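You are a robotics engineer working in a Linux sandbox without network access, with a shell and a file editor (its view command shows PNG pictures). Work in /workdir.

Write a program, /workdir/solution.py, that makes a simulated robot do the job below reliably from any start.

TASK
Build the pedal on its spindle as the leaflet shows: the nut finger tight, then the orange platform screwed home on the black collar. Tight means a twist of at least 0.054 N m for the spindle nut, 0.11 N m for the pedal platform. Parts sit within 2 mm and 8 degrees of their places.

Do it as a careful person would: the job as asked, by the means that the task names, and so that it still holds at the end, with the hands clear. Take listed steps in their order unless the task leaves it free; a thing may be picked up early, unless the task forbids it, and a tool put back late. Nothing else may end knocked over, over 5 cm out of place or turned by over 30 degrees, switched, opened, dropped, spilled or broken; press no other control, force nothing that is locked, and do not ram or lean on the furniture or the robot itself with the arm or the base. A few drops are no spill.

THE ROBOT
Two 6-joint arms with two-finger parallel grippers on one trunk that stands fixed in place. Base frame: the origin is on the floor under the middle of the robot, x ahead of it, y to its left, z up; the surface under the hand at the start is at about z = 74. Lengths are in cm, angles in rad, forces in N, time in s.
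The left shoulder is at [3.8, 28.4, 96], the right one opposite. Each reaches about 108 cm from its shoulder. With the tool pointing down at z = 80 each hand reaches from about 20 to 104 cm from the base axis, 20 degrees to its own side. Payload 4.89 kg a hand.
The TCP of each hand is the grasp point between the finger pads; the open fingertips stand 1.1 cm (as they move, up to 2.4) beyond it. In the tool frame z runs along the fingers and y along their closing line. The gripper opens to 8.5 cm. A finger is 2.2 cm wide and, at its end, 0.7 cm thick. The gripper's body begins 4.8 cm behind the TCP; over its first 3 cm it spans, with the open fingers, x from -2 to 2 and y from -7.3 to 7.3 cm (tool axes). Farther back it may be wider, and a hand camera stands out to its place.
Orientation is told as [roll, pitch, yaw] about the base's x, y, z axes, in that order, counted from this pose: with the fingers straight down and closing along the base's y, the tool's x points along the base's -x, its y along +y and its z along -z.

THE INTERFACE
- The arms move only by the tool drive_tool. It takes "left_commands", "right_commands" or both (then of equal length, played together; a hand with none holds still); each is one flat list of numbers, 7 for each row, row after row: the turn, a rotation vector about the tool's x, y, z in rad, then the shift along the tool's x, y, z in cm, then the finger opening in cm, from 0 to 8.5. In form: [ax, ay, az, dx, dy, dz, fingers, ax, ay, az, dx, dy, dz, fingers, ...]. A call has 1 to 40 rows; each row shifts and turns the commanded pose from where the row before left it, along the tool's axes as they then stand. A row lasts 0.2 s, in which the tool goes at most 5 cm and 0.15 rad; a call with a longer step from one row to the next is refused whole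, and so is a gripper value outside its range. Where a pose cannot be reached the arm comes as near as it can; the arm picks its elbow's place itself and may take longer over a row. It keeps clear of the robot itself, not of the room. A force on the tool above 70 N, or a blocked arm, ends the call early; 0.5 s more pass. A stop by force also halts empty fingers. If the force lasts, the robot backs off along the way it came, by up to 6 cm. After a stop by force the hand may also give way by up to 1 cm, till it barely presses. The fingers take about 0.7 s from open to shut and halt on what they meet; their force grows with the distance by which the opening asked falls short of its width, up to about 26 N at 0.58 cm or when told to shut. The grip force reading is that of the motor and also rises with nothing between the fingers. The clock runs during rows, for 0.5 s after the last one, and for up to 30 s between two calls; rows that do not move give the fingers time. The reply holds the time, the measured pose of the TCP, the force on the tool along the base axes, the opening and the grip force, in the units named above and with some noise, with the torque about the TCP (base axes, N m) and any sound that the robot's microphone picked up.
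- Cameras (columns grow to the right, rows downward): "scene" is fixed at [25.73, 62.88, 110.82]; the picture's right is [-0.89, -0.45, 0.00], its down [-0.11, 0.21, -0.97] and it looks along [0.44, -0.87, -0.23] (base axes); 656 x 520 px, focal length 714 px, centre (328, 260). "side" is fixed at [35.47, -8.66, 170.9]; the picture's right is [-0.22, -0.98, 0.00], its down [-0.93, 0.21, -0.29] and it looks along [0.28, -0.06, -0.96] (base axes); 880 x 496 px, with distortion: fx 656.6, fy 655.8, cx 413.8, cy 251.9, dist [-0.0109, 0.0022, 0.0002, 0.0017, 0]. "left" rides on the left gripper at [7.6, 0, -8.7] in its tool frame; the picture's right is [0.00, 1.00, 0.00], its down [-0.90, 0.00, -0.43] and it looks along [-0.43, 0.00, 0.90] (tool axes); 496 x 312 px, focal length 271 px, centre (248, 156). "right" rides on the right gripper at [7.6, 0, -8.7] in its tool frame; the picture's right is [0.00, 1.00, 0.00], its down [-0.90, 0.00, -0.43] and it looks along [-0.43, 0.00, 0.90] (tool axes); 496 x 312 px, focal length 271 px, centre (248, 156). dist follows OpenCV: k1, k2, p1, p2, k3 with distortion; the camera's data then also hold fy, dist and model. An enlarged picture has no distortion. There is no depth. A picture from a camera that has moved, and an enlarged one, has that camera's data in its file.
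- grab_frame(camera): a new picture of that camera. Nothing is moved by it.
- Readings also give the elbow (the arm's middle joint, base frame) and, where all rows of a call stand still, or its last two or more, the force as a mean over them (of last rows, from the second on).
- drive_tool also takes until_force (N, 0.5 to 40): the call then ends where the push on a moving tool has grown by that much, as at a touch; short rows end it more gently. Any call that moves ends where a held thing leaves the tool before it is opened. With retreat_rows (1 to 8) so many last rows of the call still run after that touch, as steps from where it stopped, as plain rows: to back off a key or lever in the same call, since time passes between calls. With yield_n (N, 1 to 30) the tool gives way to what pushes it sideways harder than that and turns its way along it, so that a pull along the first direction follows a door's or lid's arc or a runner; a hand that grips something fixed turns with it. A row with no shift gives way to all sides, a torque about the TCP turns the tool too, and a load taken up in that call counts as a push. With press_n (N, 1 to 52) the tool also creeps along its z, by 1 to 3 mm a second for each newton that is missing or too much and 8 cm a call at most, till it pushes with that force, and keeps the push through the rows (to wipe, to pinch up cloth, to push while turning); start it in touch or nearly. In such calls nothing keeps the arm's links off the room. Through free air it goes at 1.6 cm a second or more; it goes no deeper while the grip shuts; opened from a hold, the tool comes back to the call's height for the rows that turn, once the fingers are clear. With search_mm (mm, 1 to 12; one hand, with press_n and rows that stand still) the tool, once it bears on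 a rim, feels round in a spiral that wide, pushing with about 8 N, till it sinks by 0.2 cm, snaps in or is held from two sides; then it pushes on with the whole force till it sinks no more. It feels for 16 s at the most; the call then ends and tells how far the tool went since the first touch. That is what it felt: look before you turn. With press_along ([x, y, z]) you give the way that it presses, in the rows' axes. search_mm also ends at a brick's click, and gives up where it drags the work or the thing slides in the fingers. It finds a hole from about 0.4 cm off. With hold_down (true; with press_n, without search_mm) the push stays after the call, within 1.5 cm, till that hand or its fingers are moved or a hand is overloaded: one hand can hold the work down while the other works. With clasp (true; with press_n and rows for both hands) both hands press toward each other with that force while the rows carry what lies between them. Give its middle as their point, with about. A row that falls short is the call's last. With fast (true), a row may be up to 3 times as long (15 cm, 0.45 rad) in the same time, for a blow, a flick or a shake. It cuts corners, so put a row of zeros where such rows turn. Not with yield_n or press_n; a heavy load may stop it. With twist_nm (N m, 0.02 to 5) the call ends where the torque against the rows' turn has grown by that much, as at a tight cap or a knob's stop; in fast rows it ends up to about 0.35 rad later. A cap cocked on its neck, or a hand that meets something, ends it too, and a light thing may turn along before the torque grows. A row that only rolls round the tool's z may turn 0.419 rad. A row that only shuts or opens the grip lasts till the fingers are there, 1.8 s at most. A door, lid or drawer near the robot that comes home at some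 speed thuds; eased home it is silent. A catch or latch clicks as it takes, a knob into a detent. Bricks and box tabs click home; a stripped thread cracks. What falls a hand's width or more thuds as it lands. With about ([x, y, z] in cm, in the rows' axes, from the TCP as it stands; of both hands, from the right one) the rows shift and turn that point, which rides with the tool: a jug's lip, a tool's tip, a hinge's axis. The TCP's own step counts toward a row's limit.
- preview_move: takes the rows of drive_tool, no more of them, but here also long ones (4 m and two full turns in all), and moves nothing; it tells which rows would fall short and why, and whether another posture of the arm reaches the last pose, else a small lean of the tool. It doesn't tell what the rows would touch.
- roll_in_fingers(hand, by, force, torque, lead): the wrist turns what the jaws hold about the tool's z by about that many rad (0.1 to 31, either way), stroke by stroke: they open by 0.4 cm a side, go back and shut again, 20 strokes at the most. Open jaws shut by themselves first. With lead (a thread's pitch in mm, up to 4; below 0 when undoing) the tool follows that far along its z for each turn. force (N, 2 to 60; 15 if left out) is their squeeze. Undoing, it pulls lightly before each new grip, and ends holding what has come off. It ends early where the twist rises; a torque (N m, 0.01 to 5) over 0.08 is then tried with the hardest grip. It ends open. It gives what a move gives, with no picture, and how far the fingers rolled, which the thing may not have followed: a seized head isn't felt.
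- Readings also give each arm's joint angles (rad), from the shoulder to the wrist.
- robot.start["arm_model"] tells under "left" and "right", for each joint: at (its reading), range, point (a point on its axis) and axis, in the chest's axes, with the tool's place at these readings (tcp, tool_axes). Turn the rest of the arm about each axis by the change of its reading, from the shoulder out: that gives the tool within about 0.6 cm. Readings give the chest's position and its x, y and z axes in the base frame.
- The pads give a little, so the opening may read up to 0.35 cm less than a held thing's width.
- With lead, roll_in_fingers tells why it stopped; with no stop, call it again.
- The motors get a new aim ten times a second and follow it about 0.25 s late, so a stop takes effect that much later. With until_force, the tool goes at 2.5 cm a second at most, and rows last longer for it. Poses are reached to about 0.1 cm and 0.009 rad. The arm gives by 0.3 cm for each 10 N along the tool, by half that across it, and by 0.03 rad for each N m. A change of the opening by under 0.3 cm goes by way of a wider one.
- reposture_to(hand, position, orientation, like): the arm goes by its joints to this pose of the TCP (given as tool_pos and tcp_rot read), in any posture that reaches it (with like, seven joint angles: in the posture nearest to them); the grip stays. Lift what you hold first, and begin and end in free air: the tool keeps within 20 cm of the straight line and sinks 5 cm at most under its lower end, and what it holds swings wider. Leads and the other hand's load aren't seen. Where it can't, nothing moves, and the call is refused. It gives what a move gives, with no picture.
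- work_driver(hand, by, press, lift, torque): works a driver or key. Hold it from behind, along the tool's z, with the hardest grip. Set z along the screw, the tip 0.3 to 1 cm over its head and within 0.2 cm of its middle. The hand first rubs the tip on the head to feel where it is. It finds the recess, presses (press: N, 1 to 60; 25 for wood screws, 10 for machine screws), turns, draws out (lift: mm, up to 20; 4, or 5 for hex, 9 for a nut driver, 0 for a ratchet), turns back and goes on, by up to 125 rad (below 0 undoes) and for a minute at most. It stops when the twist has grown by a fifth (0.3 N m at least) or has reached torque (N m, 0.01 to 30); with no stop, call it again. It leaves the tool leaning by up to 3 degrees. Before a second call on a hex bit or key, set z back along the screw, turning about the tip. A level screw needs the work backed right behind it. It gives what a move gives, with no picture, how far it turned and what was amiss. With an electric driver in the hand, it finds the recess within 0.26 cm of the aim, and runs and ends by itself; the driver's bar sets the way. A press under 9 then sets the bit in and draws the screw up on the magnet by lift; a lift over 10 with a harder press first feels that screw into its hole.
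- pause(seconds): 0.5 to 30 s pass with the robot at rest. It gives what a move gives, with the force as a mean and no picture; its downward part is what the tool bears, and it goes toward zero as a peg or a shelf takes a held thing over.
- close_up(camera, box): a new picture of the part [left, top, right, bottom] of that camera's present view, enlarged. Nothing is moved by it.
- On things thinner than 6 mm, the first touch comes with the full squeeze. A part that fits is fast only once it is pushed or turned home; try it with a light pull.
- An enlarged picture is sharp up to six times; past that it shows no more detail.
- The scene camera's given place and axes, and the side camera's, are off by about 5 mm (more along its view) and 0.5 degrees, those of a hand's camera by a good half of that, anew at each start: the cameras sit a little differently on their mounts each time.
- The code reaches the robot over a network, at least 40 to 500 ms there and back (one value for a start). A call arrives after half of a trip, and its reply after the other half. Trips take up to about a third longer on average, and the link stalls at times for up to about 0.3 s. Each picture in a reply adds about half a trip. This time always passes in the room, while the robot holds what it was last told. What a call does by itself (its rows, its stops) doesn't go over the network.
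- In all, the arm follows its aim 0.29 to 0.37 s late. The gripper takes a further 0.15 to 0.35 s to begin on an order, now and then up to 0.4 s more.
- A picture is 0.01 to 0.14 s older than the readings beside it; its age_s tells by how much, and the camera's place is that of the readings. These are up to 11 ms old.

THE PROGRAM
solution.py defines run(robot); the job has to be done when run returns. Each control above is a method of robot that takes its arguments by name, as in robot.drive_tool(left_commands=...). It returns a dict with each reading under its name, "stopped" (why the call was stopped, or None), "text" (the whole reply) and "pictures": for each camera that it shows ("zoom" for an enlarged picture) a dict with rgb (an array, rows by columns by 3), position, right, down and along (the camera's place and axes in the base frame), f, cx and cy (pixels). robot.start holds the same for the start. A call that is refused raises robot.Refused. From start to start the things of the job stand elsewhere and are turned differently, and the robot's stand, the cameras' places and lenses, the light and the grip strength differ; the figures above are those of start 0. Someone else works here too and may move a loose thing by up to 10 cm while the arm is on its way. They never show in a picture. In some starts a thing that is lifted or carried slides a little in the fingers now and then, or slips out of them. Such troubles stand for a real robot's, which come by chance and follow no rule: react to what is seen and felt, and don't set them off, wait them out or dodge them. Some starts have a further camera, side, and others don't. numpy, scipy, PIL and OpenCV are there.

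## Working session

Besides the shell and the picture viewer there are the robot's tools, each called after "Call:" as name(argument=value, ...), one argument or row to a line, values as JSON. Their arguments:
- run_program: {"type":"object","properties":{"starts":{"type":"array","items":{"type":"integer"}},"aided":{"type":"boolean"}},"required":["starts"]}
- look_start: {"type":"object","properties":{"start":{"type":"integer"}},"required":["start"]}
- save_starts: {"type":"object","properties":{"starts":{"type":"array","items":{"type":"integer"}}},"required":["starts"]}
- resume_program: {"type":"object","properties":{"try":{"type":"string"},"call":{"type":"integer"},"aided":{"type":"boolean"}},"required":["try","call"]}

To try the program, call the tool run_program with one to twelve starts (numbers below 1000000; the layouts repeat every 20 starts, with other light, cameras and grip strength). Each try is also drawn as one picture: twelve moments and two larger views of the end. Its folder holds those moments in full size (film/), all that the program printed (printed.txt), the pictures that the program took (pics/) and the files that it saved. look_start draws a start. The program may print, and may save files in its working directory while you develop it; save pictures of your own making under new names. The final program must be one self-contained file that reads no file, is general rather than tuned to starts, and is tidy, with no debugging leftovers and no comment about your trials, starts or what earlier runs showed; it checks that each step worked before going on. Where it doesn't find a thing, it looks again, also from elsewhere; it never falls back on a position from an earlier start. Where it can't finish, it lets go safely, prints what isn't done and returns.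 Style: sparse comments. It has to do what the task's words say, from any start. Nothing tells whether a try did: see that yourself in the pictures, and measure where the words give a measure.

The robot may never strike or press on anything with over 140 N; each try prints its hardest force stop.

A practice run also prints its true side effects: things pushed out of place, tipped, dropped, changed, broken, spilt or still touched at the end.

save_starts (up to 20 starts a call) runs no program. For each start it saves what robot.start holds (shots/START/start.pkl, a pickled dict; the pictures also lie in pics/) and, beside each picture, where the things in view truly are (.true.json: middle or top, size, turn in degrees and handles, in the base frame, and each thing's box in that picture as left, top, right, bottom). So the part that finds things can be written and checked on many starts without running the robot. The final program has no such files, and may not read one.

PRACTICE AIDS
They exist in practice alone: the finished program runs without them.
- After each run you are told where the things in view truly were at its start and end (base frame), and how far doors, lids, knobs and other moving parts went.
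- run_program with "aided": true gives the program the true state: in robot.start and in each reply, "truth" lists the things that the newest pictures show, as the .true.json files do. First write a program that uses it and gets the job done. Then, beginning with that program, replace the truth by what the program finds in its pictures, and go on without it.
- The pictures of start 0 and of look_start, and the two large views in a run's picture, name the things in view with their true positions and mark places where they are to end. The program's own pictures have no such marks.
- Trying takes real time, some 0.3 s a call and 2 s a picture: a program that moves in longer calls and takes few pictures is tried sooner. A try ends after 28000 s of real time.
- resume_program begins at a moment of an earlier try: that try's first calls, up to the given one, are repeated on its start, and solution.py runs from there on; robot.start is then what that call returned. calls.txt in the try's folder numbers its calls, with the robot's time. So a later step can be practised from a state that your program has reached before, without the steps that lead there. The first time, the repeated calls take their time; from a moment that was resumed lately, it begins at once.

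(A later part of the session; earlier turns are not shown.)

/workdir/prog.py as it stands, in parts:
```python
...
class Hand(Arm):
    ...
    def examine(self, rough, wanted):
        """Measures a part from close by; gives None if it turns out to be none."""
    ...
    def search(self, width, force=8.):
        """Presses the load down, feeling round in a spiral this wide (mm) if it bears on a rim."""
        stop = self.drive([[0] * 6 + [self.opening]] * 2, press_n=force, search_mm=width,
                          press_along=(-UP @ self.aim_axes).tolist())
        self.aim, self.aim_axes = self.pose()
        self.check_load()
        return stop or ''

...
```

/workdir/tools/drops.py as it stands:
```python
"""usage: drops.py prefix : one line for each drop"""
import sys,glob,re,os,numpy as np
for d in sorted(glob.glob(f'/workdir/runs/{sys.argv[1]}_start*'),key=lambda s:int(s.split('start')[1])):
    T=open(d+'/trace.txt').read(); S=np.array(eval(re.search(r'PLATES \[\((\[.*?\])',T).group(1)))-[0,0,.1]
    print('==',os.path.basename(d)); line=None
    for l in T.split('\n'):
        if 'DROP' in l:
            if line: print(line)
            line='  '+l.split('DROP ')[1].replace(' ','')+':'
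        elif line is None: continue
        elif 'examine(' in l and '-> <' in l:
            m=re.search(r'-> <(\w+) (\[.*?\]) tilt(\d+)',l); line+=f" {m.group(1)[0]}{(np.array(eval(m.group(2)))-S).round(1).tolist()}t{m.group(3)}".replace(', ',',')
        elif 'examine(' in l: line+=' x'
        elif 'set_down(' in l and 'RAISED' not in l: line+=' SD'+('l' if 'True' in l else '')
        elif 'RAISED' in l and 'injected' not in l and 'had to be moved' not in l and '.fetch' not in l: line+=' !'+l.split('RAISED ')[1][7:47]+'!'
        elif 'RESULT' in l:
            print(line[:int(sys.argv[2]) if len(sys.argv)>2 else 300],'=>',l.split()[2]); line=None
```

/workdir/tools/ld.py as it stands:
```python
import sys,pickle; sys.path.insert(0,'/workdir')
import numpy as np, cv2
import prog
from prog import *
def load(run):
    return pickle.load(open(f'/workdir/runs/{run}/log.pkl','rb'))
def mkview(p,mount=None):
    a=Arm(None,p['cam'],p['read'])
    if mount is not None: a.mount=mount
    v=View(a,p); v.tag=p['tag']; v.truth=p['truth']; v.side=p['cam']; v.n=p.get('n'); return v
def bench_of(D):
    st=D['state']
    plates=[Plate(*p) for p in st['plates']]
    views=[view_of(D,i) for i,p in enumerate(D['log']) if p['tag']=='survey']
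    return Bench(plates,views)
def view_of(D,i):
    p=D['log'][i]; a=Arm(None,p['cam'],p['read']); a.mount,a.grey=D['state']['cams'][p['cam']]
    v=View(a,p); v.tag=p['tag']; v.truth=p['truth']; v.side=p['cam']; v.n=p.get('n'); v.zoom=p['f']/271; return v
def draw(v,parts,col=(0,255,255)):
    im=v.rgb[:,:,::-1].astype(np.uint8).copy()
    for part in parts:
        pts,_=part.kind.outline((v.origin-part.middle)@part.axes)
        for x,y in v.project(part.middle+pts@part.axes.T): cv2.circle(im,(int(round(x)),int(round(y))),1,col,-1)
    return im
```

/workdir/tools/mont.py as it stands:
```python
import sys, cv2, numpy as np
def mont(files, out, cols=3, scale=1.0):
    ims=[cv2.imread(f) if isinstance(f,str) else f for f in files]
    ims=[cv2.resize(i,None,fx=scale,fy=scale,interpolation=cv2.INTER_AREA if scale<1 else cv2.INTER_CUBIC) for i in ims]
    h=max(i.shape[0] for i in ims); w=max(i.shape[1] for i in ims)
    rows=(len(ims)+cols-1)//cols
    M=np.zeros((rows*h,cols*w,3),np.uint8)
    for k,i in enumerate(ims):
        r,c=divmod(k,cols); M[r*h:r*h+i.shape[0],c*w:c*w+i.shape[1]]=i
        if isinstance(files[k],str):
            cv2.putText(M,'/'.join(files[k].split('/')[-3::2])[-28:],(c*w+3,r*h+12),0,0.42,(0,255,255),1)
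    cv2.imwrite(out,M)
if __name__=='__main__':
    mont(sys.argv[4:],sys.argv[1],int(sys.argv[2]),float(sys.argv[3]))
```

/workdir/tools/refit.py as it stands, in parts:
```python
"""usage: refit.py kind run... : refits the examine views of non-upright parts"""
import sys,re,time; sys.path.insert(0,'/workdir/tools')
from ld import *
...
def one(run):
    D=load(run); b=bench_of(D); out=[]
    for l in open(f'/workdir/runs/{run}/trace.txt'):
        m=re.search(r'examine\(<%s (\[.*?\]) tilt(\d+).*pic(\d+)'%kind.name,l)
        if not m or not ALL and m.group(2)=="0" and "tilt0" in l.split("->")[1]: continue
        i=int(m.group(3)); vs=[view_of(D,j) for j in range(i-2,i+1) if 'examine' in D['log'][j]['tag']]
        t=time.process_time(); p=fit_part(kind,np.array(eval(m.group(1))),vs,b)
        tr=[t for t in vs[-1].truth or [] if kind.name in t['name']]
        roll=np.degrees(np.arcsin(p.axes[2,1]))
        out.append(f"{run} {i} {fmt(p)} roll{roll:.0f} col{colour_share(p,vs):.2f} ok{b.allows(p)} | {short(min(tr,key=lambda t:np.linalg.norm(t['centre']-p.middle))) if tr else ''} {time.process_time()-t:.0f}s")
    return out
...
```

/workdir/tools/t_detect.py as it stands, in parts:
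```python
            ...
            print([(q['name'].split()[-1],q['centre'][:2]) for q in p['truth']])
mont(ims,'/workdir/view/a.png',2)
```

```bash
cd /workdir && python3 tools/drops.py 031 500; for s in 2 5 9 11; do echo == $s; sed -n '/screw_platform(/,$p' runs/031_start$s/trace.txt | grep -vE "detect|grip\(" | sed -e 's/, \[platform\])/)/; s/, /,/g' | cut -c1-250 | head -40; done
```

```text
== 031_start2
  platformat[1.2,-6.6,24.5]: p[1.8,-8.9,4.2]t0 => ok
  platformat[3.4,-17.2,23.7]: p[9.0,-23.3,0.7]t100 SD p[-15.6,-16.2,0.1]t91 => ok
  platformat[0.4,-1.9,24.2]: p[0.9,-14.6,0.9]t91 p[0.9,-14.6,0.9]t91 => FAILED
== 031_start5
  platformat[0.1,0.1,23.8]: p[-8.3,-5.9,0.3]t88 => ok
  platformat[0.6,-3.8,24.2]: p[1.4,-7.3,4.2]t0 => ok
  platformat[1.3,-6.8,24.2]: p[3.5,-3.7,3.2]t45 p[3.5,-3.7,3.2]t45 => FAILED
== 031_start9
  platformat[-0.1,0.0,23.7]: p[0.7,-9.1,0.9]t90 => ok
  platformat[0.6,-1.8,24.3]: p[4.3,-9.3,0.8]t91 p[4.3,-9.3,0.7]t91 => FAILED
== 031_start11
  platformat[3.2,-16.9,22.2]: p[3.5,-17.0,6.3]t0 => ok
== 2
n392 t626 screw_platform()
n410 t655   r.examine(<platform [67.65,-28.96,81.07] tilt0 yaw0 m0.53 e31.2>) -> <platform [67.65,-28.98,81.07] tilt0 yaw0 m0.54 e26.2> | at [65.04,-25.87,96.86] d[-0.09,-0.03,0.07] F[-0.4,-0.3,-0.9] Tz-0.02 gap8.49/0.1 pic88 TRUE platform [67.7,-29.
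n411 t655   r.pick(<platform [67.65,-28.98,81.07] tilt0 yaw0 m0.54 e26.2>,G([67.65,-28.98,86.33] yp(-1.57,0.00) w1.80 op2.80))
n420 t674    r.take(<platform [67.65,-28.98,81.07] tilt0 yaw0 m0.54 e26.2>,G([67.65,-28.98,86.33] yp(-1.57,0.00) w1.80 op2.80)) -> None | at [67.66,-29.05,86.25] d[0.01,-0.07,0.04] F[0.3,-0.6,0.0] Tz0.02 gap1.85/30.1 load[0.07,0.0,5.18] bot[3.5,-17.0
n421 t677   pick -> None | at [67.63,-29.14,90.5] d[-0.01,-0.11,0.06] F[-0.3,0.2,-1.7] Tz-0.01 gap1.85/30.9 pic89
n421 t677  r.fetch(platform) -> None | at [67.63,-29.14,90.5] d[-0.01,-0.11,0.06] F[-0.3,0.2,-1.7] Tz-0.01 gap1.85/30.9 cpu17
n423 t682  r.bring_over_spindle() -> None | at [64.29,-12.02,98.25] d[0.05,-0.01,-0.11] F[0.6,0.0,-0.6] Tz-0.01 gap1.85/30.5
n425 t704   r.search(3) ->  | at [64.33,-12.16,92.37] d[0.0,0.0,0.0] F[0.5,3.0,4.5] Tz0.01 gap1.85/30.5 load[0.07,0.0,5.18] bot[0.21,-0.06,7.32]
n425 t704  r.slide_on(9.550) -> None | at [64.33,-12.16,92.37] d[0.0,0.0,0.0] F[0.5,3.0,4.5] Tz0.01 gap1.85/30.5
n432 t714  r.inspect(platform,6.950) -> <platform [64.21,-12.0,87.17] tilt0 yaw90 m0.53 e28.5> | at [53.91,-17.44,98.12] d[-0.04,0.08,0.0] F[-0.1,0.6,-0.2] Tz0.0 gap8.49/0.1 pic91 TRUE platform [64.2,-12.0,87.2] y0 t0
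n439 t726  grip_hub(<platform [64.21,-12.0,87.17] tilt0 yaw90 m0.53 e28.5>,1.500) -> None
      DROP platform at [1.2,-6.6,24.5]
n445 t739  recover(right) -> None
n463 t769   r.examine(<platform [66.02,-20.89,79.07] tilt0 yaw90 m0.47 e20.6>) -> <platform [66.0,-20.87,79.07] tilt0 yaw91 m0.53 e20.0> | at [63.57,-24.01,94.71] d[0.02,0.0,-0.04] F[-0.5,-0.6,-1.0] Tz0.0 gap8.54/0.1 pic97 TRUE platform [66.0,-20.9,7
n464 t769   r.pick(<platform [66.0,-20.87,79.07] tilt0 yaw91 m0.53 e20.0>,G([66.0,-20.87,84.33] yp(0.01,-0.00) w1.80 op2.80))
n473 t790    r.take(<platform [66.0,-20.87,79.07] tilt0 yaw91 m0.53 e20.0>,G([66.0,-20.87,84.33] yp(0.01,-0.00) w1.80 op2.80)) -> None | at [66.01,-20.8,84.21] d[0.01,0.07,0.0] F[0.6,-0.4,-0.1] Tz-0.02 gap1.83/28.9 load[-0.01,0.0,5.14] bot[1.85,-8.82
n474 t792   pick -> None | at [66.05,-20.76,88.36] d[0.03,0.08,-0.03] F[0.2,-0.3,-1.6] Tz0.02 gap1.83/29.3 pic98
n474 t792  r.fetch(platform) -> None | at [66.05,-20.76,88.36] d[0.03,0.08,-0.03] F[0.2,-0.3,-1.6] Tz0.02 gap1.83/29.3 cpu19
n476 t796  r.bring_over_spindle() -> None | at [64.13,-12.0,98.29] d[-0.02,-0.0,-0.05] F[0.1,-0.1,-1.6] Tz-0.01 gap1.83/29.1
n478 t818   r.search(3) ->  | at [64.47,-11.86,92.34] d[0.0,0.0,0.0] F[-1.6,-0.3,5.9] Tz0.07 gap1.83/29.2 load[-0.01,0.0,5.14] bot[0.3,0.1,7.33]
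n478 t818  r.slide_on(9.550) -> None | at [64.47,-11.86,92.34] d[0.0,0.0,0.0] F[-1.6,-0.3,5.9] Tz0.07 gap1.83/29.2
n484 t827  r.inspect(platform,6.950) -> <platform [64.22,-12.01,87.2] tilt0 yaw89 m0.53 e28.7> | at [54.11,-17.39,97.91] d[0.1,0.11,-0.14] F[0.3,-0.4,0.5] Tz0.01 gap8.51/0.1 pic100 TRUE platform [64.2,-12.0,87.2] y-1 t0
RESULT platform ok
n491 t840  grip_hub(<platform [64.22,-12.01,87.2] tilt0 yaw89 m0.53 e28.7>,1.500) -> None
      DROP platform at [3.4,-17.2,23.7]
n497 t853  recover(right) -> None
n515 t882   r.examine(<platform [73.16,-35.27,75.57] tilt100 yaw177 m0.55 e34.2>) -> <platform [73.18,-35.3,75.54] tilt100 yaw166 m0.58 e42.4> | at [70.85,-32.13,91.32] d[0.12,0.01,0.04] F[-0.4,0.6,-0.7] Tz-0.02 gap8.54/0.0 pic106 TRUE platform [73.1
n516 t882   r.pick(<platform [73.18,-35.3,75.54] tilt100 yaw166 m0.58 e42.4>,G([75.87,-36.16,76.46] yp(-0.31,-0.00) w1.80 op2.80))
n525 t909    r.take(<platform [73.18,-35.3,75.54] tilt100 yaw166 m0.58 e42.4>,G([75.87,-36.16,76.46] yp(-0.31,-0.00) w1.80 op2.80)) -> None | at [75.89,-36.08,76.46] d[0.02,0.08,0.12] F[-0.2,0.6,-0.1] Tz0.0 gap1.92/24.7 load[2.82,0.0,0.92] bot[4.32,-
n526 t911   pick -> None | at [76.0,-36.26,80.65] d[0.09,-0.07,0.08] F[0.2,-0.5,-1.6] Tz-0.01 gap1.92/24.9 pic107
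n526 t911   r.set_down()
n531 t925   set_down -> None | at [50.6,-28.05,80.05] d[-0.03,-0.04,0.03] F[-0.2,0.1,0.4] Tz0.02 gap2.67/0.0
n531  r.fetch(platform) RAISED Mishap the platform had to be moved first
n533 t928  recover(right) -> None
n551 t951   r.examine(<platform [48.54,-28.2,74.97] tilt91 yaw115 m0.61 e41.3>) -> <platform [48.55,-28.21,74.94] tilt91 yaw120 m0.59 e45.0> | at [46.07,-31.4,90.89] d[0.01,-0.05,-0.06] F[0.4,-0.2,-0.4] Tz0.0 gap8.49/0.0 pic113 TRUE platform [48.5,-2
n552 t951   r.pick(<platform [48.55,-28.21,74.94] tilt91 yaw120 m0.59 e45.0>,G([51.5,-28.17,76.66] yp(0.01,0.25) w1.80 op2.80))
n561 t970    r.take(<platform [48.55,-28.21,74.94] tilt91 yaw120 m0.59 e45.0>,G([51.5,-28.17,76.66] yp(0.01,0.25) w1.80 op2.80)) -> None | at [51.59,-28.16,76.6] d[0.09,0.01,0.06] F[0.1,-0.5,3.2] Tz0.03 gap1.93/30.4 load[2.54,0.0,2.35] bot[-20.65,-16
n562 t973   pick -> None | at [51.73,-28.18,80.72] d[0.16,-0.01,-0.01] F[0.1,-0.2,-0.8] Tz-0.01 gap1.93/30.6 pic114
n562 t973  r.fetch(platform) -> None | at [51.73,-28.18,80.72] d[0.16,-0.01,-0.01] F[0.1,-0.2,-0.8] Tz-0.01 gap1.93/30.6 cpu9
n564 t979  r.bring_over_spindle() -> None | at [63.28,-13.51,96.21] d[0.14,-0.11,-0.01] F[-0.2,0.4,-1.4] Tz-0.01 gap1.93/30.8
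== 5
n409 t702 screw_platform()
n427 t733   r.examine(<platform [67.61,-14.03,81.05] tilt0 yaw0 m0.46 e25.5>) -> <platform [67.64,-14.0,81.05] tilt0 yaw0 m0.50 e23.9> | at [65.26,-11.04,96.72] d[0.09,-0.1,-0.01] F[-0.8,0.0,0.3] Tz0.01 gap8.51/0.0 pic88 TRUE platform [67.7,-14.0,81.
n428 t733   r.pick(<platform [67.64,-14.0,81.05] tilt0 yaw0 m0.50 e23.9>,G([67.64,-14.0,86.3] yp(-1.57,0.00) w1.80 op2.80))
n437 t754    r.take(<platform [67.64,-14.0,81.05] tilt0 yaw0 m0.50 e23.9>,G([67.64,-14.0,86.3] yp(-1.57,0.00) w1.80 op2.80)) -> None | at [67.67,-14.04,86.14] d[0.03,-0.04,-0.04] F[0.7,-0.9,-0.7] Tz0.01 gap1.84/26.8 load[0.07,0.0,5.09] bot[3.53,-16.9
n438 t757   pick -> None | at [67.58,-13.96,90.39] d[-0.04,0.03,0.0] F[0.3,-0.9,-1.0] Tz-0.03 gap1.84/27.1 pic89
n438 t757  r.fetch(platform) -> None | at [67.58,-13.96,90.39] d[-0.04,0.03,0.0] F[0.3,-0.9,-1.0] Tz-0.03 gap1.84/27.1 cpu18
n440 t761  r.bring_over_spindle() -> None | at [64.08,2.94,98.34] d[-0.08,-0.04,0.04] F[0.6,-0.2,-0.9] Tz-0.01 gap1.84/26.5
n442 t784   r.search(3) ->  | at [64.11,3.04,92.24] d[0.0,0.0,0.0] F[0.7,-0.5,7.5] Tz-0.01 gap1.84/27.2 load[0.07,0.0,5.09] bot[-0.1,-0.05,7.3]
n442 t784  r.slide_on(9.550) -> None | at [64.11,3.04,92.24] d[0.0,0.0,0.0] F[0.7,-0.5,7.5] Tz-0.01 gap1.84/27.2
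n449 t795  r.inspect(platform,6.950) -> <platform [64.23,2.97,87.15] tilt0 yaw91 m0.49 e25.0> | at [53.95,8.43,98.07] d[-0.01,-0.08,-0.01] F[0.6,-0.2,0.2] Tz-0.01 gap8.54/0.1 pic91 TRUE platform [64.2,3.0,87.2] y1 t0
n456 t808  grip_hub(<platform [64.23,2.97,87.15] tilt0 yaw91 m0.49 e25.0>,1.500) -> None
      DROP platform at [0.1,0.1,23.8]
n462 t822  recover(right) -> None
n466 t828  r.inspect(platform,6.950) -> None | at [53.97,8.43,98.02] d[0.0,-0.08,-0.05] F[-0.2,-0.2,-0.1] Tz0.02 gap8.53/0.0 pic93
n484 t850   r.examine(<platform [55.81,-2.97,75.09] tilt91 yaw-37 m0.57 e34.1>) -> <platform [55.81,-2.93,75.14] tilt88 yaw-67 m0.56 e42.1> | at [53.36,0.18,90.96] d[0.02,0.02,0.01] F[0.0,0.0,-0.3] Tz-0.02 gap8.48/0.1 pic99 TRUE platform [55.8,-2.9,7
n485 t850   r.pick(<platform [55.81,-2.93,75.14] tilt88 yaw-67 m0.56 e42.1>,G([53.58,-4.89,76.66] yp(0.72,-0.25) w1.80 op2.80))
n494 t874    r.take(<platform [55.81,-2.93,75.14] tilt88 yaw-67 m0.56 e42.1>,G([53.58,-4.89,76.66] yp(0.72,-0.25) w1.80 op2.80)) -> None | at [53.51,-4.86,76.61] d[-0.07,0.03,0.07] F[0.4,-0.6,0.4] Tz-0.01 gap1.94/27.0 load[-2.55,0.0,2.17] bot[-4.59,-
n495 t876   pick -> None | at [53.45,-4.95,80.77] d[-0.09,-0.04,0.02] F[-0.2,-0.8,-1.2] Tz0.01 gap1.94/26.6 pic100
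n495 t876  r.fetch(platform) -> None | at [53.45,-4.95,80.77] d[-0.09,-0.04,0.02] F[-0.2,-0.8,-1.2] Tz0.01 gap1.94/26.6 cpu9
n497 t884  r.bring_over_spindle() -> None | at [63.33,1.93,96.33] d[0.04,0.02,0.06] F[0.5,0.3,-1.7] Tz0.0 gap1.94/27.1
n499 t894   r.search(3) -> stopped in row 2 (right hand): it sank and bears again,or is held fro | at [63.35,1.9,90.29] d[0.0,0.0,0.0] F[0.5,0.5,1.9] Tz-0.03 gap1.94/26.9 load[-2.55,0.0,2.17] bot[0.14,0.11,7.42]
n499 t894  r.slide_on(9.550) -> None | at [63.35,1.9,90.29] d[0.0,0.0,0.0] F[0.5,0.5,1.9] Tz-0.03 gap1.94/26.9
n505 t906  r.inspect(platform,6.950) -> <platform [64.33,3.08,87.15] tilt2 yaw57 m0.54 e29.9> | at [53.82,-2.59,98.1] d[-0.1,-0.01,0.01] F[0.8,-0.3,0.1] Tz0.02 gap8.52/0.1 pic102 TRUE platform [64.2,3.0,87.2] y-33 t0
RESULT platform ok
n513 t922  grip_hub(<platform [64.33,3.08,87.15] tilt2 yaw57 m0.54 e29.9>,1.500) -> None
      DROP platform at [0.6,-3.8,24.2]
n519 t935  recover(right) -> None
n537 t963   r.examine(<platform [65.52,-4.4,79.05] tilt0 yaw91 m0.41 e16.1>) -> <platform [65.5,-4.33,79.05] tilt0 yaw90 m0.47 e16.9> | at [62.97,-7.61,94.76] d[-0.05,-0.06,0.01] F[-0.2,0.3,-0.2] Tz0.03 gap8.45/0.1 pic108 TRUE platform [65.5,-4.3,79.
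n538 t963   r.pick(<platform [65.5,-4.33,79.05] tilt0 yaw90 m0.47 e16.9>,G([65.5,-4.33,84.3] yp(0.00,-0.00) w1.80 op2.80))
n547 t984    r.take(<platform [65.5,-4.33,79.05] tilt0 yaw90 m0.47 e16.9>,G([65.5,-4.33,84.3] yp(0.00,-0.00) w1.80 op2.80)) -> None | at [65.61,-4.33,84.23] d[0.11,0.0,0.05] F[-0.1,0.7,-0.7] Tz-0.02 gap1.83/23.4 load[0.09,0.0,5.18] bot[1.35,-7.31,-0.
n548 t986   pick -> None | at [65.53,-4.29,88.41] d[0.02,0.03,0.02] F[0.9,0.0,-0.5] Tz0.01 gap1.83/23.6 pic109
n548 t986  r.fetch(platform) -> None | at [65.53,-4.29,88.41] d[0.02,0.03,0.02] F[0.9,0.0,-0.5] Tz0.01 gap1.83/23.6 cpu14
n550 t990  r.bring_over_spindle() -> None | at [64.28,3.02,98.31] d[0.01,0.03,-0.05] F[0.5,0.4,-0.8] Tz0.0 gap1.83/23.6
n552 t1012   r.search(3) ->  | at [64.27,2.77,92.31] d[0.0,0.0,0.0] F[0.7,2.9,7.9] Tz0.03 gap1.83/23.2 load[0.09,0.0,5.18] bot[0.1,-0.11,7.28]
n552 t1012  r.slide_on(9.550) -> None | at [64.27,2.77,92.31] d[0.0,0.0,0.0] F[0.7,2.9,7.9] Tz0.03 gap1.83/23.2
n559 t1024  r.inspect(platform,6.950) -> <platform [64.29,2.96,87.14] tilt0 yaw89 m0.51 e27.1> | at [53.89,-2.56,98.2] d[-0.05,0.01,0.08] F[-0.4,0.0,0.1] Tz-0.01 gap8.55/0.1 pic111 TRUE platform [64.2,3.0,87.2] y-1 t0
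RESULT platform ok
n566 t1037  grip_hub(<platform [64.29,2.96,87.14] tilt0 yaw89 m0.51 e27.1>,1.500) -> None
      DROP platform at [1.3,-6.8,24.2]
n572 t1050  recover(right) -> None
== 9
n470 t721 screw_platform()
n488 t747   r.examine(<platform [67.63,-28.97,81.05] tilt0 yaw-0 m0.46 e24.6>) -> <platform [67.65,-28.96,81.05] tilt0 yaw-0 m0.51 e24.6> | at [65.15,-25.79,96.84] d[-0.0,0.04,0.07] F[-0.8,-0.5,-0.4] Tz-0.04 gap8.51/0.0 pic104 TRUE platform [67.7,-29
n489 t747   r.pick(<platform [67.65,-28.96,81.05] tilt0 yaw-0 m0.51 e24.6>,G([67.65,-28.96,86.31] yp(1.57,-0.00) w1.80 op2.80))
n498 t770    r.take(<platform [67.65,-28.96,81.05] tilt0 yaw-0 m0.51 e24.6>,G([67.65,-28.96,86.31] yp(1.57,-0.00) w1.80 op2.80)) -> None | at [67.53,-29.02,86.2] d[-0.12,-0.06,0.01] F[-0.6,0.5,-0.1] Tz-0.01 gap1.85/23.5 load[-0.05,0.0,5.15] bot[3.35,
n499 t773   pick -> None | at [67.73,-28.94,90.39] d[0.06,0.01,0.0] F[0.7,0.0,-1.1] Tz0.02 gap1.85/23.1 pic105
n499 t773  r.fetch(platform) -> None | at [67.73,-28.94,90.39] d[0.06,0.01,0.0] F[0.7,0.0,-1.1] Tz0.02 gap1.85/23.1 cpu15
n501 t778  r.bring_over_spindle() -> None | at [64.04,-11.94,98.06] d[-0.05,0.02,-0.2] F[0.4,-0.2,-0.8] Tz0.0 gap1.85/23.2
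n503 t793   r.search(3) -> stopped in row 2 (right hand): it sank and bears again,or is held fro | at [63.87,-12.19,92.29] d[0.0,0.0,0.0] F[0.8,0.7,0.1] Tz-0.04 gap1.85/23.8 load[-0.05,0.0,5.15] bot[-0.14,-0.26,7.29]
n503 t793  r.slide_on(9.550) -> None | at [63.87,-12.19,92.29] d[0.0,0.0,0.0] F[0.8,0.7,0.1] Tz-0.04 gap1.85/23.8
n509 t802  r.inspect(platform,6.950) -> <platform [64.29,-11.97,87.18] tilt0 yaw89 m0.53 e28.2> | at [54.13,-17.51,98.27] d[0.1,0.02,0.12] F[0.6,-0.1,-0.5] Tz-0.02 gap8.54/0.0 pic107 TRUE platform [64.2,-12.0,87.2] y180 t0
n518 t816  grip_hub(<platform [64.29,-11.97,87.18] tilt0 yaw89 m0.53 e28.2>,1.500) -> None
      DROP platform at [-0.1,0.0,23.7]
n524 t829  recover(right) -> None
n528 t834  r.inspect(platform,6.950) -> None | at [53.83,-6.43,98.01] d[-0.11,-0.01,-0.06] F[-0.5,0.4,0.4] Tz-0.01 gap8.51/0.0 pic109
n546 t862   r.examine(<platform [64.99,-21.04,75.74] tilt90 yaw158 m0.50 e27.9>) -> <platform [64.9,-21.08,75.73] tilt90 yaw177 m0.56 e41.4> | at [62.65,-17.98,91.31] d[0.1,-0.05,-0.09] F[0.4,0.6,0.5] Tz-0.02 gap8.51/0.1 pic115 TRUE platform [64.9,-2
n547 t862   r.pick(<platform [64.9,-21.08,75.73] tilt90 yaw177 m0.56 e41.4>,G([64.71,-24.04,77.57] yp(1.51,-0.25) w1.80 op2.80))
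n556 t885    r.take(<platform [64.9,-21.08,75.73] tilt90 yaw177 m0.56 e41.4>,G([64.71,-24.04,77.57] yp(1.51,-0.25) w1.80 op2.80)) -> None | at [64.8,-24.02,77.49] d[0.09,0.02,0.04] F[-0.1,-0.2,-0.2] Tz-0.01 gap1.93/26.7 load[-2.42,0.0,2.43] bot[1.15,
n557 t888   pick -> None | at [64.7,-23.93,81.69] d[-0.01,0.08,0.02] F[-0.3,0.4,-1.0] Tz-0.02 gap1.93/27.0 pic116
n557 t888  r.fetch(platform) -> None | at [64.7,-23.93,81.69] d[-0.01,0.08,0.02] F[-0.3,0.4,-1.0] Tz-0.02 gap1.93/27.0 cpu17
n559 t896  r.bring_over_spindle() -> None | at [63.15,-13.37,96.21] d[0.05,-0.01,0.04] F[-0.4,-0.1,-1.4] Tz0.02 gap1.93/26.6
n561 t913   r.search(3) -> stopped in row 2 (right hand): it sank and bears again,or is held fro | at [63.15,-13.03,90.21] d[0.0,0.0,0.0] F[-0.4,-0.5,2.5] Tz0.01 gap1.93/27.0 load[-2.42,0.0,2.43] bot[0.16,0.44,7.45]
n561 t913  r.slide_on(9.550) -> None | at [63.15,-13.03,90.21] d[0.0,0.0,0.0] F[-0.4,-0.5,2.5] Tz0.01 gap1.93/27.0
n567 t925  r.inspect(platform,6.950) -> <platform [64.2,-11.97,87.22] tilt1 yaw49 m0.57 e34.4> | at [53.95,-17.51,97.92] d[-0.03,0.02,-0.12] F[-0.2,-0.2,0.1] Tz0.04 gap8.53/0.0 pic118 TRUE platform [64.2,-12.0,87.2] y-42 t0
RESULT platform ok
n576 t940  grip_hub(<platform [64.2,-11.97,87.22] tilt1 yaw49 m0.57 e34.4>,1.500) -> None
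      DROP platform at [0.6,-1.8,24.3]
n582 t954  recover(right) -> None
n586 t959  r.inspect(platform,6.950) -> None | at [53.97,-17.54,98.08] d[-0.01,-0.0,-0.01] F[-0.2,-0.2,-0.1] Tz-0.02 gap8.51/0.2 pic120
n604 t989   r.examine(<platform [68.46,-21.3,75.42] tilt92 yaw-171 m0.53 e34.6>) -> <platform [68.44,-21.27,75.56] tilt91 yaw-170 m0.54 e40.0> | at [65.83,-24.41,91.17] d[-0.11,0.01,0.04] F[0.7,0.2,0.1] Tz0.01 gap8.51/0.0 pic126 TRUE platform [68.4,-
n671 t1130   r.examine(<platform [69.93,-21.51,75.08] tilt91 yaw-50 m0.35 e11.8>) -> <platform [68.44,-21.27,75.53] tilt91 yaw-179 m0.56 e42.9> | at [67.43,-18.22,90.92] d[-0.01,0.11,-0.02] F[-0.5,0.2,-0.3] Tz0.0 gap8.51/0.0 pic147 TRUE platform [68.
n689  r.fetch(platform) RAISED GiveUp no platform is to be found where the fingers can take it
RESULT platform FAILED no platform is to be found where the fingers can take it
n689 screw_platform() RAISED GiveUp no platform is to be found where the fingers can take it
n691 t1172 recover(right) -> None
n694 t1177 recover(left) -> None
PLATES [([64.172,-11.975,74.904],np.float64(0.0006)),([63.17,4.015,74.904],np.float64(0.0)),([64.186,-28.979,74.904],np.float64(0.0007))]
END clock 1178.4 calls 695 pics 154
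== 11
n440 t815 screw_platform()
n458 t841   r.examine(<platform [72.64,-23.98,81.09] tilt0 yaw0 m0.51 e29.0>) -> <platform [72.64,-23.99,81.09] tilt0 yaw0 m0.52 e25.2> | at [69.98,-27.19,96.91] d[-0.13,-0.06,0.09] F[-0.7,-0.1,-0.3] Tz-0.02 gap8.52/0.1 pic97 TRUE platform [72.7,-24.
n459 t841   r.pick(<platform [72.64,-23.99,81.09] tilt0 yaw0 m0.52 e25.2>,G([72.64,-23.99,86.34] yp(-1.57,0.00) w1.80 op2.80))
n468 t865    r.take(<platform [72.64,-23.99,81.09] tilt0 yaw0 m0.52 e25.2>,G([72.64,-23.99,86.34] yp(-1.57,0.00) w1.80 op2.80)) -> None | at [72.7,-24.11,86.27] d[0.06,-0.12,0.05] F[0.2,0.5,0.5] Tz-0.06 gap1.83/32.3 load[0.11,0.0,5.18] bot[3.51,-16.9
n469 t868   pick -> None | at [72.72,-24.04,90.35] d[0.05,-0.03,-0.05] F[-0.5,-0.2,-1.0] Tz0.03 gap1.83/32.6 pic98
n469 t868  r.fetch(platform) -> None | at [72.72,-24.04,90.35] d[0.05,-0.03,-0.05] F[-0.5,-0.2,-1.0] Tz0.03 gap1.83/32.6 cpu10
n471 t873  r.bring_over_spindle() -> None | at [69.17,-7.02,98.3] d[-0.09,-0.0,-0.08] F[-0.3,0.5,-0.9] Tz-0.01 gap1.83/32.9
n473 t896   r.search(3) ->  | at [69.35,-7.2,92.43] d[0.0,0.0,0.0] F[0.3,2.9,6.1] Tz0.01 gap1.83/33.3 load[0.11,0.0,5.18] bot[0.15,-0.07,7.36]
n473 t896  r.slide_on(9.550) -> None | at [69.35,-7.2,92.43] d[0.0,0.0,0.0] F[0.3,2.9,6.1] Tz0.01 gap1.83/33.3
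n479 t907  r.inspect(platform,6.950) -> <platform [69.25,-7.01,87.16] tilt0 yaw88 m0.56 e31.4> | at [58.9,-12.75,98.24] d[-0.07,-0.12,0.08] F[1.0,-0.3,-0.4] Tz-0.04 gap8.53/0.0 pic100 TRUE platform [69.2,-7.0,87.2] y-2 t0
n487 t922  grip_hub(<platform [69.25,-7.01,87.16] tilt0 yaw88 m0.56 e31.4>,1.500) -> None
      DROP platform at [3.2,-16.9,22.2]
n493 t936  recover(right) -> None
n511 t966   r.examine(<platform [72.66,-24.01,81.09] tilt0 yaw82 m0.45 e20.3>) -> <platform [72.67,-23.98,81.09] tilt0 yaw82 m0.47 e20.8> | at [70.27,-27.18,96.78] d[0.07,-0.03,0.0] F[0.6,0.2,0.1] Tz-0.01 gap8.53/0.0 pic106 TRUE platform [72.7,-24.0,
n512 t966   r.pick(<platform [72.67,-23.98,81.09] tilt0 yaw82 m0.47 e20.8>,G([72.67,-23.98,86.34] yp(-0.14,0.00) w1.80 op2.80))
n521 t990    r.take(<platform [72.67,-23.98,81.09] tilt0 yaw82 m0.47 e20.8>,G([72.67,-23.98,86.34] yp(-0.14,0.00) w1.80 op2.80)) -> None | at [72.82,-23.89,86.26] d[0.15,0.09,0.04] F[0.5,-1.1,0.6] Tz0.04 gap1.82/32.0 load[0.13,0.0,5.17] bot[3.5,-16.8
n522 t993   pick -> None | at [72.81,-23.95,90.32] d[0.1,0.02,-0.07] F[0.0,0.2,0.0] Tz0.0 gap1.82/32.4 pic107
n522 t993  r.fetch(platform) -> None | at [72.81,-23.95,90.32] d[0.1,0.02,-0.07] F[0.0,0.2,0.0] Tz0.0 gap1.82/32.4 cpu15
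n524 t997  r.bring_over_spindle() -> None | at [69.33,-6.96,98.4] d[0.01,0.03,-0.01] F[-0.1,0.0,-0.9] Tz0.01 gap1.82/32.2
n526 t1020   r.search(3) ->  | at [69.58,-6.79,92.4] d[0.0,0.0,0.0] F[-1.0,-1.9,5.8] Tz0.01 gap1.82/31.9 load[0.13,0.0,5.17] bot[0.26,0.14,7.34]
n526 t1020  r.slide_on(9.550) -> None | at [69.58,-6.79,92.4] d[0.0,0.0,0.0] F[-1.0,-1.9,5.8] Tz0.01 gap1.82/31.9
n533 t1032  r.inspect(platform,6.950) -> <platform [69.24,-7.01,87.18] tilt0 yaw89 m0.55 e30.4> | at [58.92,-12.53,98.05] d[-0.05,0.03,-0.05] F[0.1,-0.4,-0.7] Tz0.0 gap8.5/0.0 pic109 TRUE platform [69.2,-7.0,87.2] y-1 t0
RESULT platform ok
n540 t1046  grip_hub(<platform [69.24,-7.01,87.18] tilt0 yaw89 m0.55 e30.4>,1.500) -> None
      STOP drive_tool stopped in row 8 (right hand): the held thing left the tool; the commanded pose is now the measured one
n541 screw_platform() RAISED Mishap stopped in row 8 (right hand): the held thing left the tool; the commanded pose is now the measured one
n543 t1051 recover(right) -> None
n546 t1058 recover(left) -> None
PLATES [([69.179,-7.009,74.935],np.float64(0.0014)),([68.159,8.998,74.935],np.float64(0.001)),([69.196,-24.01,74.935],np.float64(0.0015))]
END clock 1059.5 calls 547 pics 110
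```

```bash
cd /workdir && grep -h "examine(<platform" runs/031_start{2,5,9}/trace.txt | sed -e 's/.*-> //; s/| at.*pic/pic/' | cut -c1-150 | tail -22; cat > /tmp/m.py <<'EOF'
import sys; sys.path.insert(0,'/workdir/tools')
from ld import *
from mont import mont
import re
ims=[]
for run in sys.argv[1:]:
    D=load(run); L=[l for l in open(f'/workdir/runs/{run}/trace.txt') if 'examine(<platform' in l and '-> <' in l]
    i=int(re.search(r'pic(\d+)',L[-1]).group(1))
    for j in range(i-2,i+1):
        im=D['log'][j]['rgb'][:,:,::-1].copy(); cv2.putText(im,f'{run} {j}',(3,16),0,.55,(0,255,255),1); ims.append(im)
mont(ims,'view/a.png',3,1)
EOF
python3 /tmp/m.py 031_start2 031_start5 031_start9 030_start12
```

```text
<platform [67.67, -28.96, 81.07] tilt0 yaw0 m0.53 e25.9> pic19 TRUE platform [67.7, -29.0, 81.0] y-90 t0 cpu5
<platform [67.65, -28.98, 81.07] tilt0 yaw0 m0.54 e26.2> pic88 TRUE platform [67.7, -29.0, 81.0] y-90 t0 cpu5
<platform [66.0, -20.87, 79.07] tilt0 yaw91 m0.53 e20.0> pic97 TRUE platform [66.0, -20.9, 79.0] y0 t0 cpu5
<platform [73.18, -35.3, 75.54] tilt100 yaw166 m0.58 e42.4> pic106 TRUE platform [73.1, -35.3, 75.7] y72 t99 cpu10
<platform [48.55, -28.21, 74.94] tilt91 yaw120 m0.59 e45.0> pic113 TRUE platform [48.5, -28.2, 75.0] y91 t90 cpu4
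<platform [65.07, -26.62, 75.7] tilt91 yaw32 m0.58 e43.7> pic124 TRUE platform [65.0, -26.6, 75.8] y-175 t90 cpu5
<platform [65.06, -26.63, 75.71] tilt91 yaw29 m0.60 e40.5> pic145 TRUE platform [65.0, -26.6, 75.8] y-175 t90 cpu4
<platform [67.63, -14.01, 81.05] tilt0 yaw0 m0.51 e24.2> pic19 TRUE platform [67.7, -14.0, 81.0] y-90 t0 cpu4
<platform [67.64, -14.0, 81.05] tilt0 yaw0 m0.50 e23.9> pic88 TRUE platform [67.7, -14.0, 81.0] y-90 t0 cpu5
<platform [55.81, -2.93, 75.14] tilt88 yaw-67 m0.56 e42.1> pic99 TRUE platform [55.8, -2.9, 75.2] y131 t90 cpu5
<platform [65.5, -4.33, 79.05] tilt0 yaw90 m0.47 e16.9> pic108 TRUE platform [65.5, -4.3, 79.0] y0 t0 cpu4
<platform [67.66, -0.75, 78.05] tilt45 yaw136 m0.51 e26.2> pic117 TRUE platform [67.6, -0.8, 78.2] y28 t46 cpu7
<platform [67.69, -0.76, 78.03] tilt45 yaw135 m0.51 e25.7> pic135 TRUE platform [67.6, -0.8, 78.2] y28 t46 cpu4
<platform [67.64, -28.94, 81.05] tilt0 yaw-0 m0.51 e24.1> pic19 TRUE platform [67.7, -29.0, 81.0] y-90 t0 cpu4
<platform [67.65, -28.96, 81.05] tilt0 yaw-0 m0.51 e24.6> pic104 TRUE platform [67.7, -29.0, 81.0] y-90 t0 cpu5
<platform [64.9, -21.08, 75.73] tilt90 yaw177 m0.56 e41.4> pic115 TRUE platform [64.9, -21.1, 75.8] y176 t90 cpu5
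<platform [68.44, -21.27, 75.56] tilt91 yaw-170 m0.54 e40.0> pic126 TRUE platform [68.4, -21.3, 75.6] y94 t90 cpu4
<platform [68.44, -21.27, 75.53] tilt91 yaw-179 m0.56 e42.9> pic147 TRUE platform [68.4, -21.3, 75.6] y94 t90 cpu9
```

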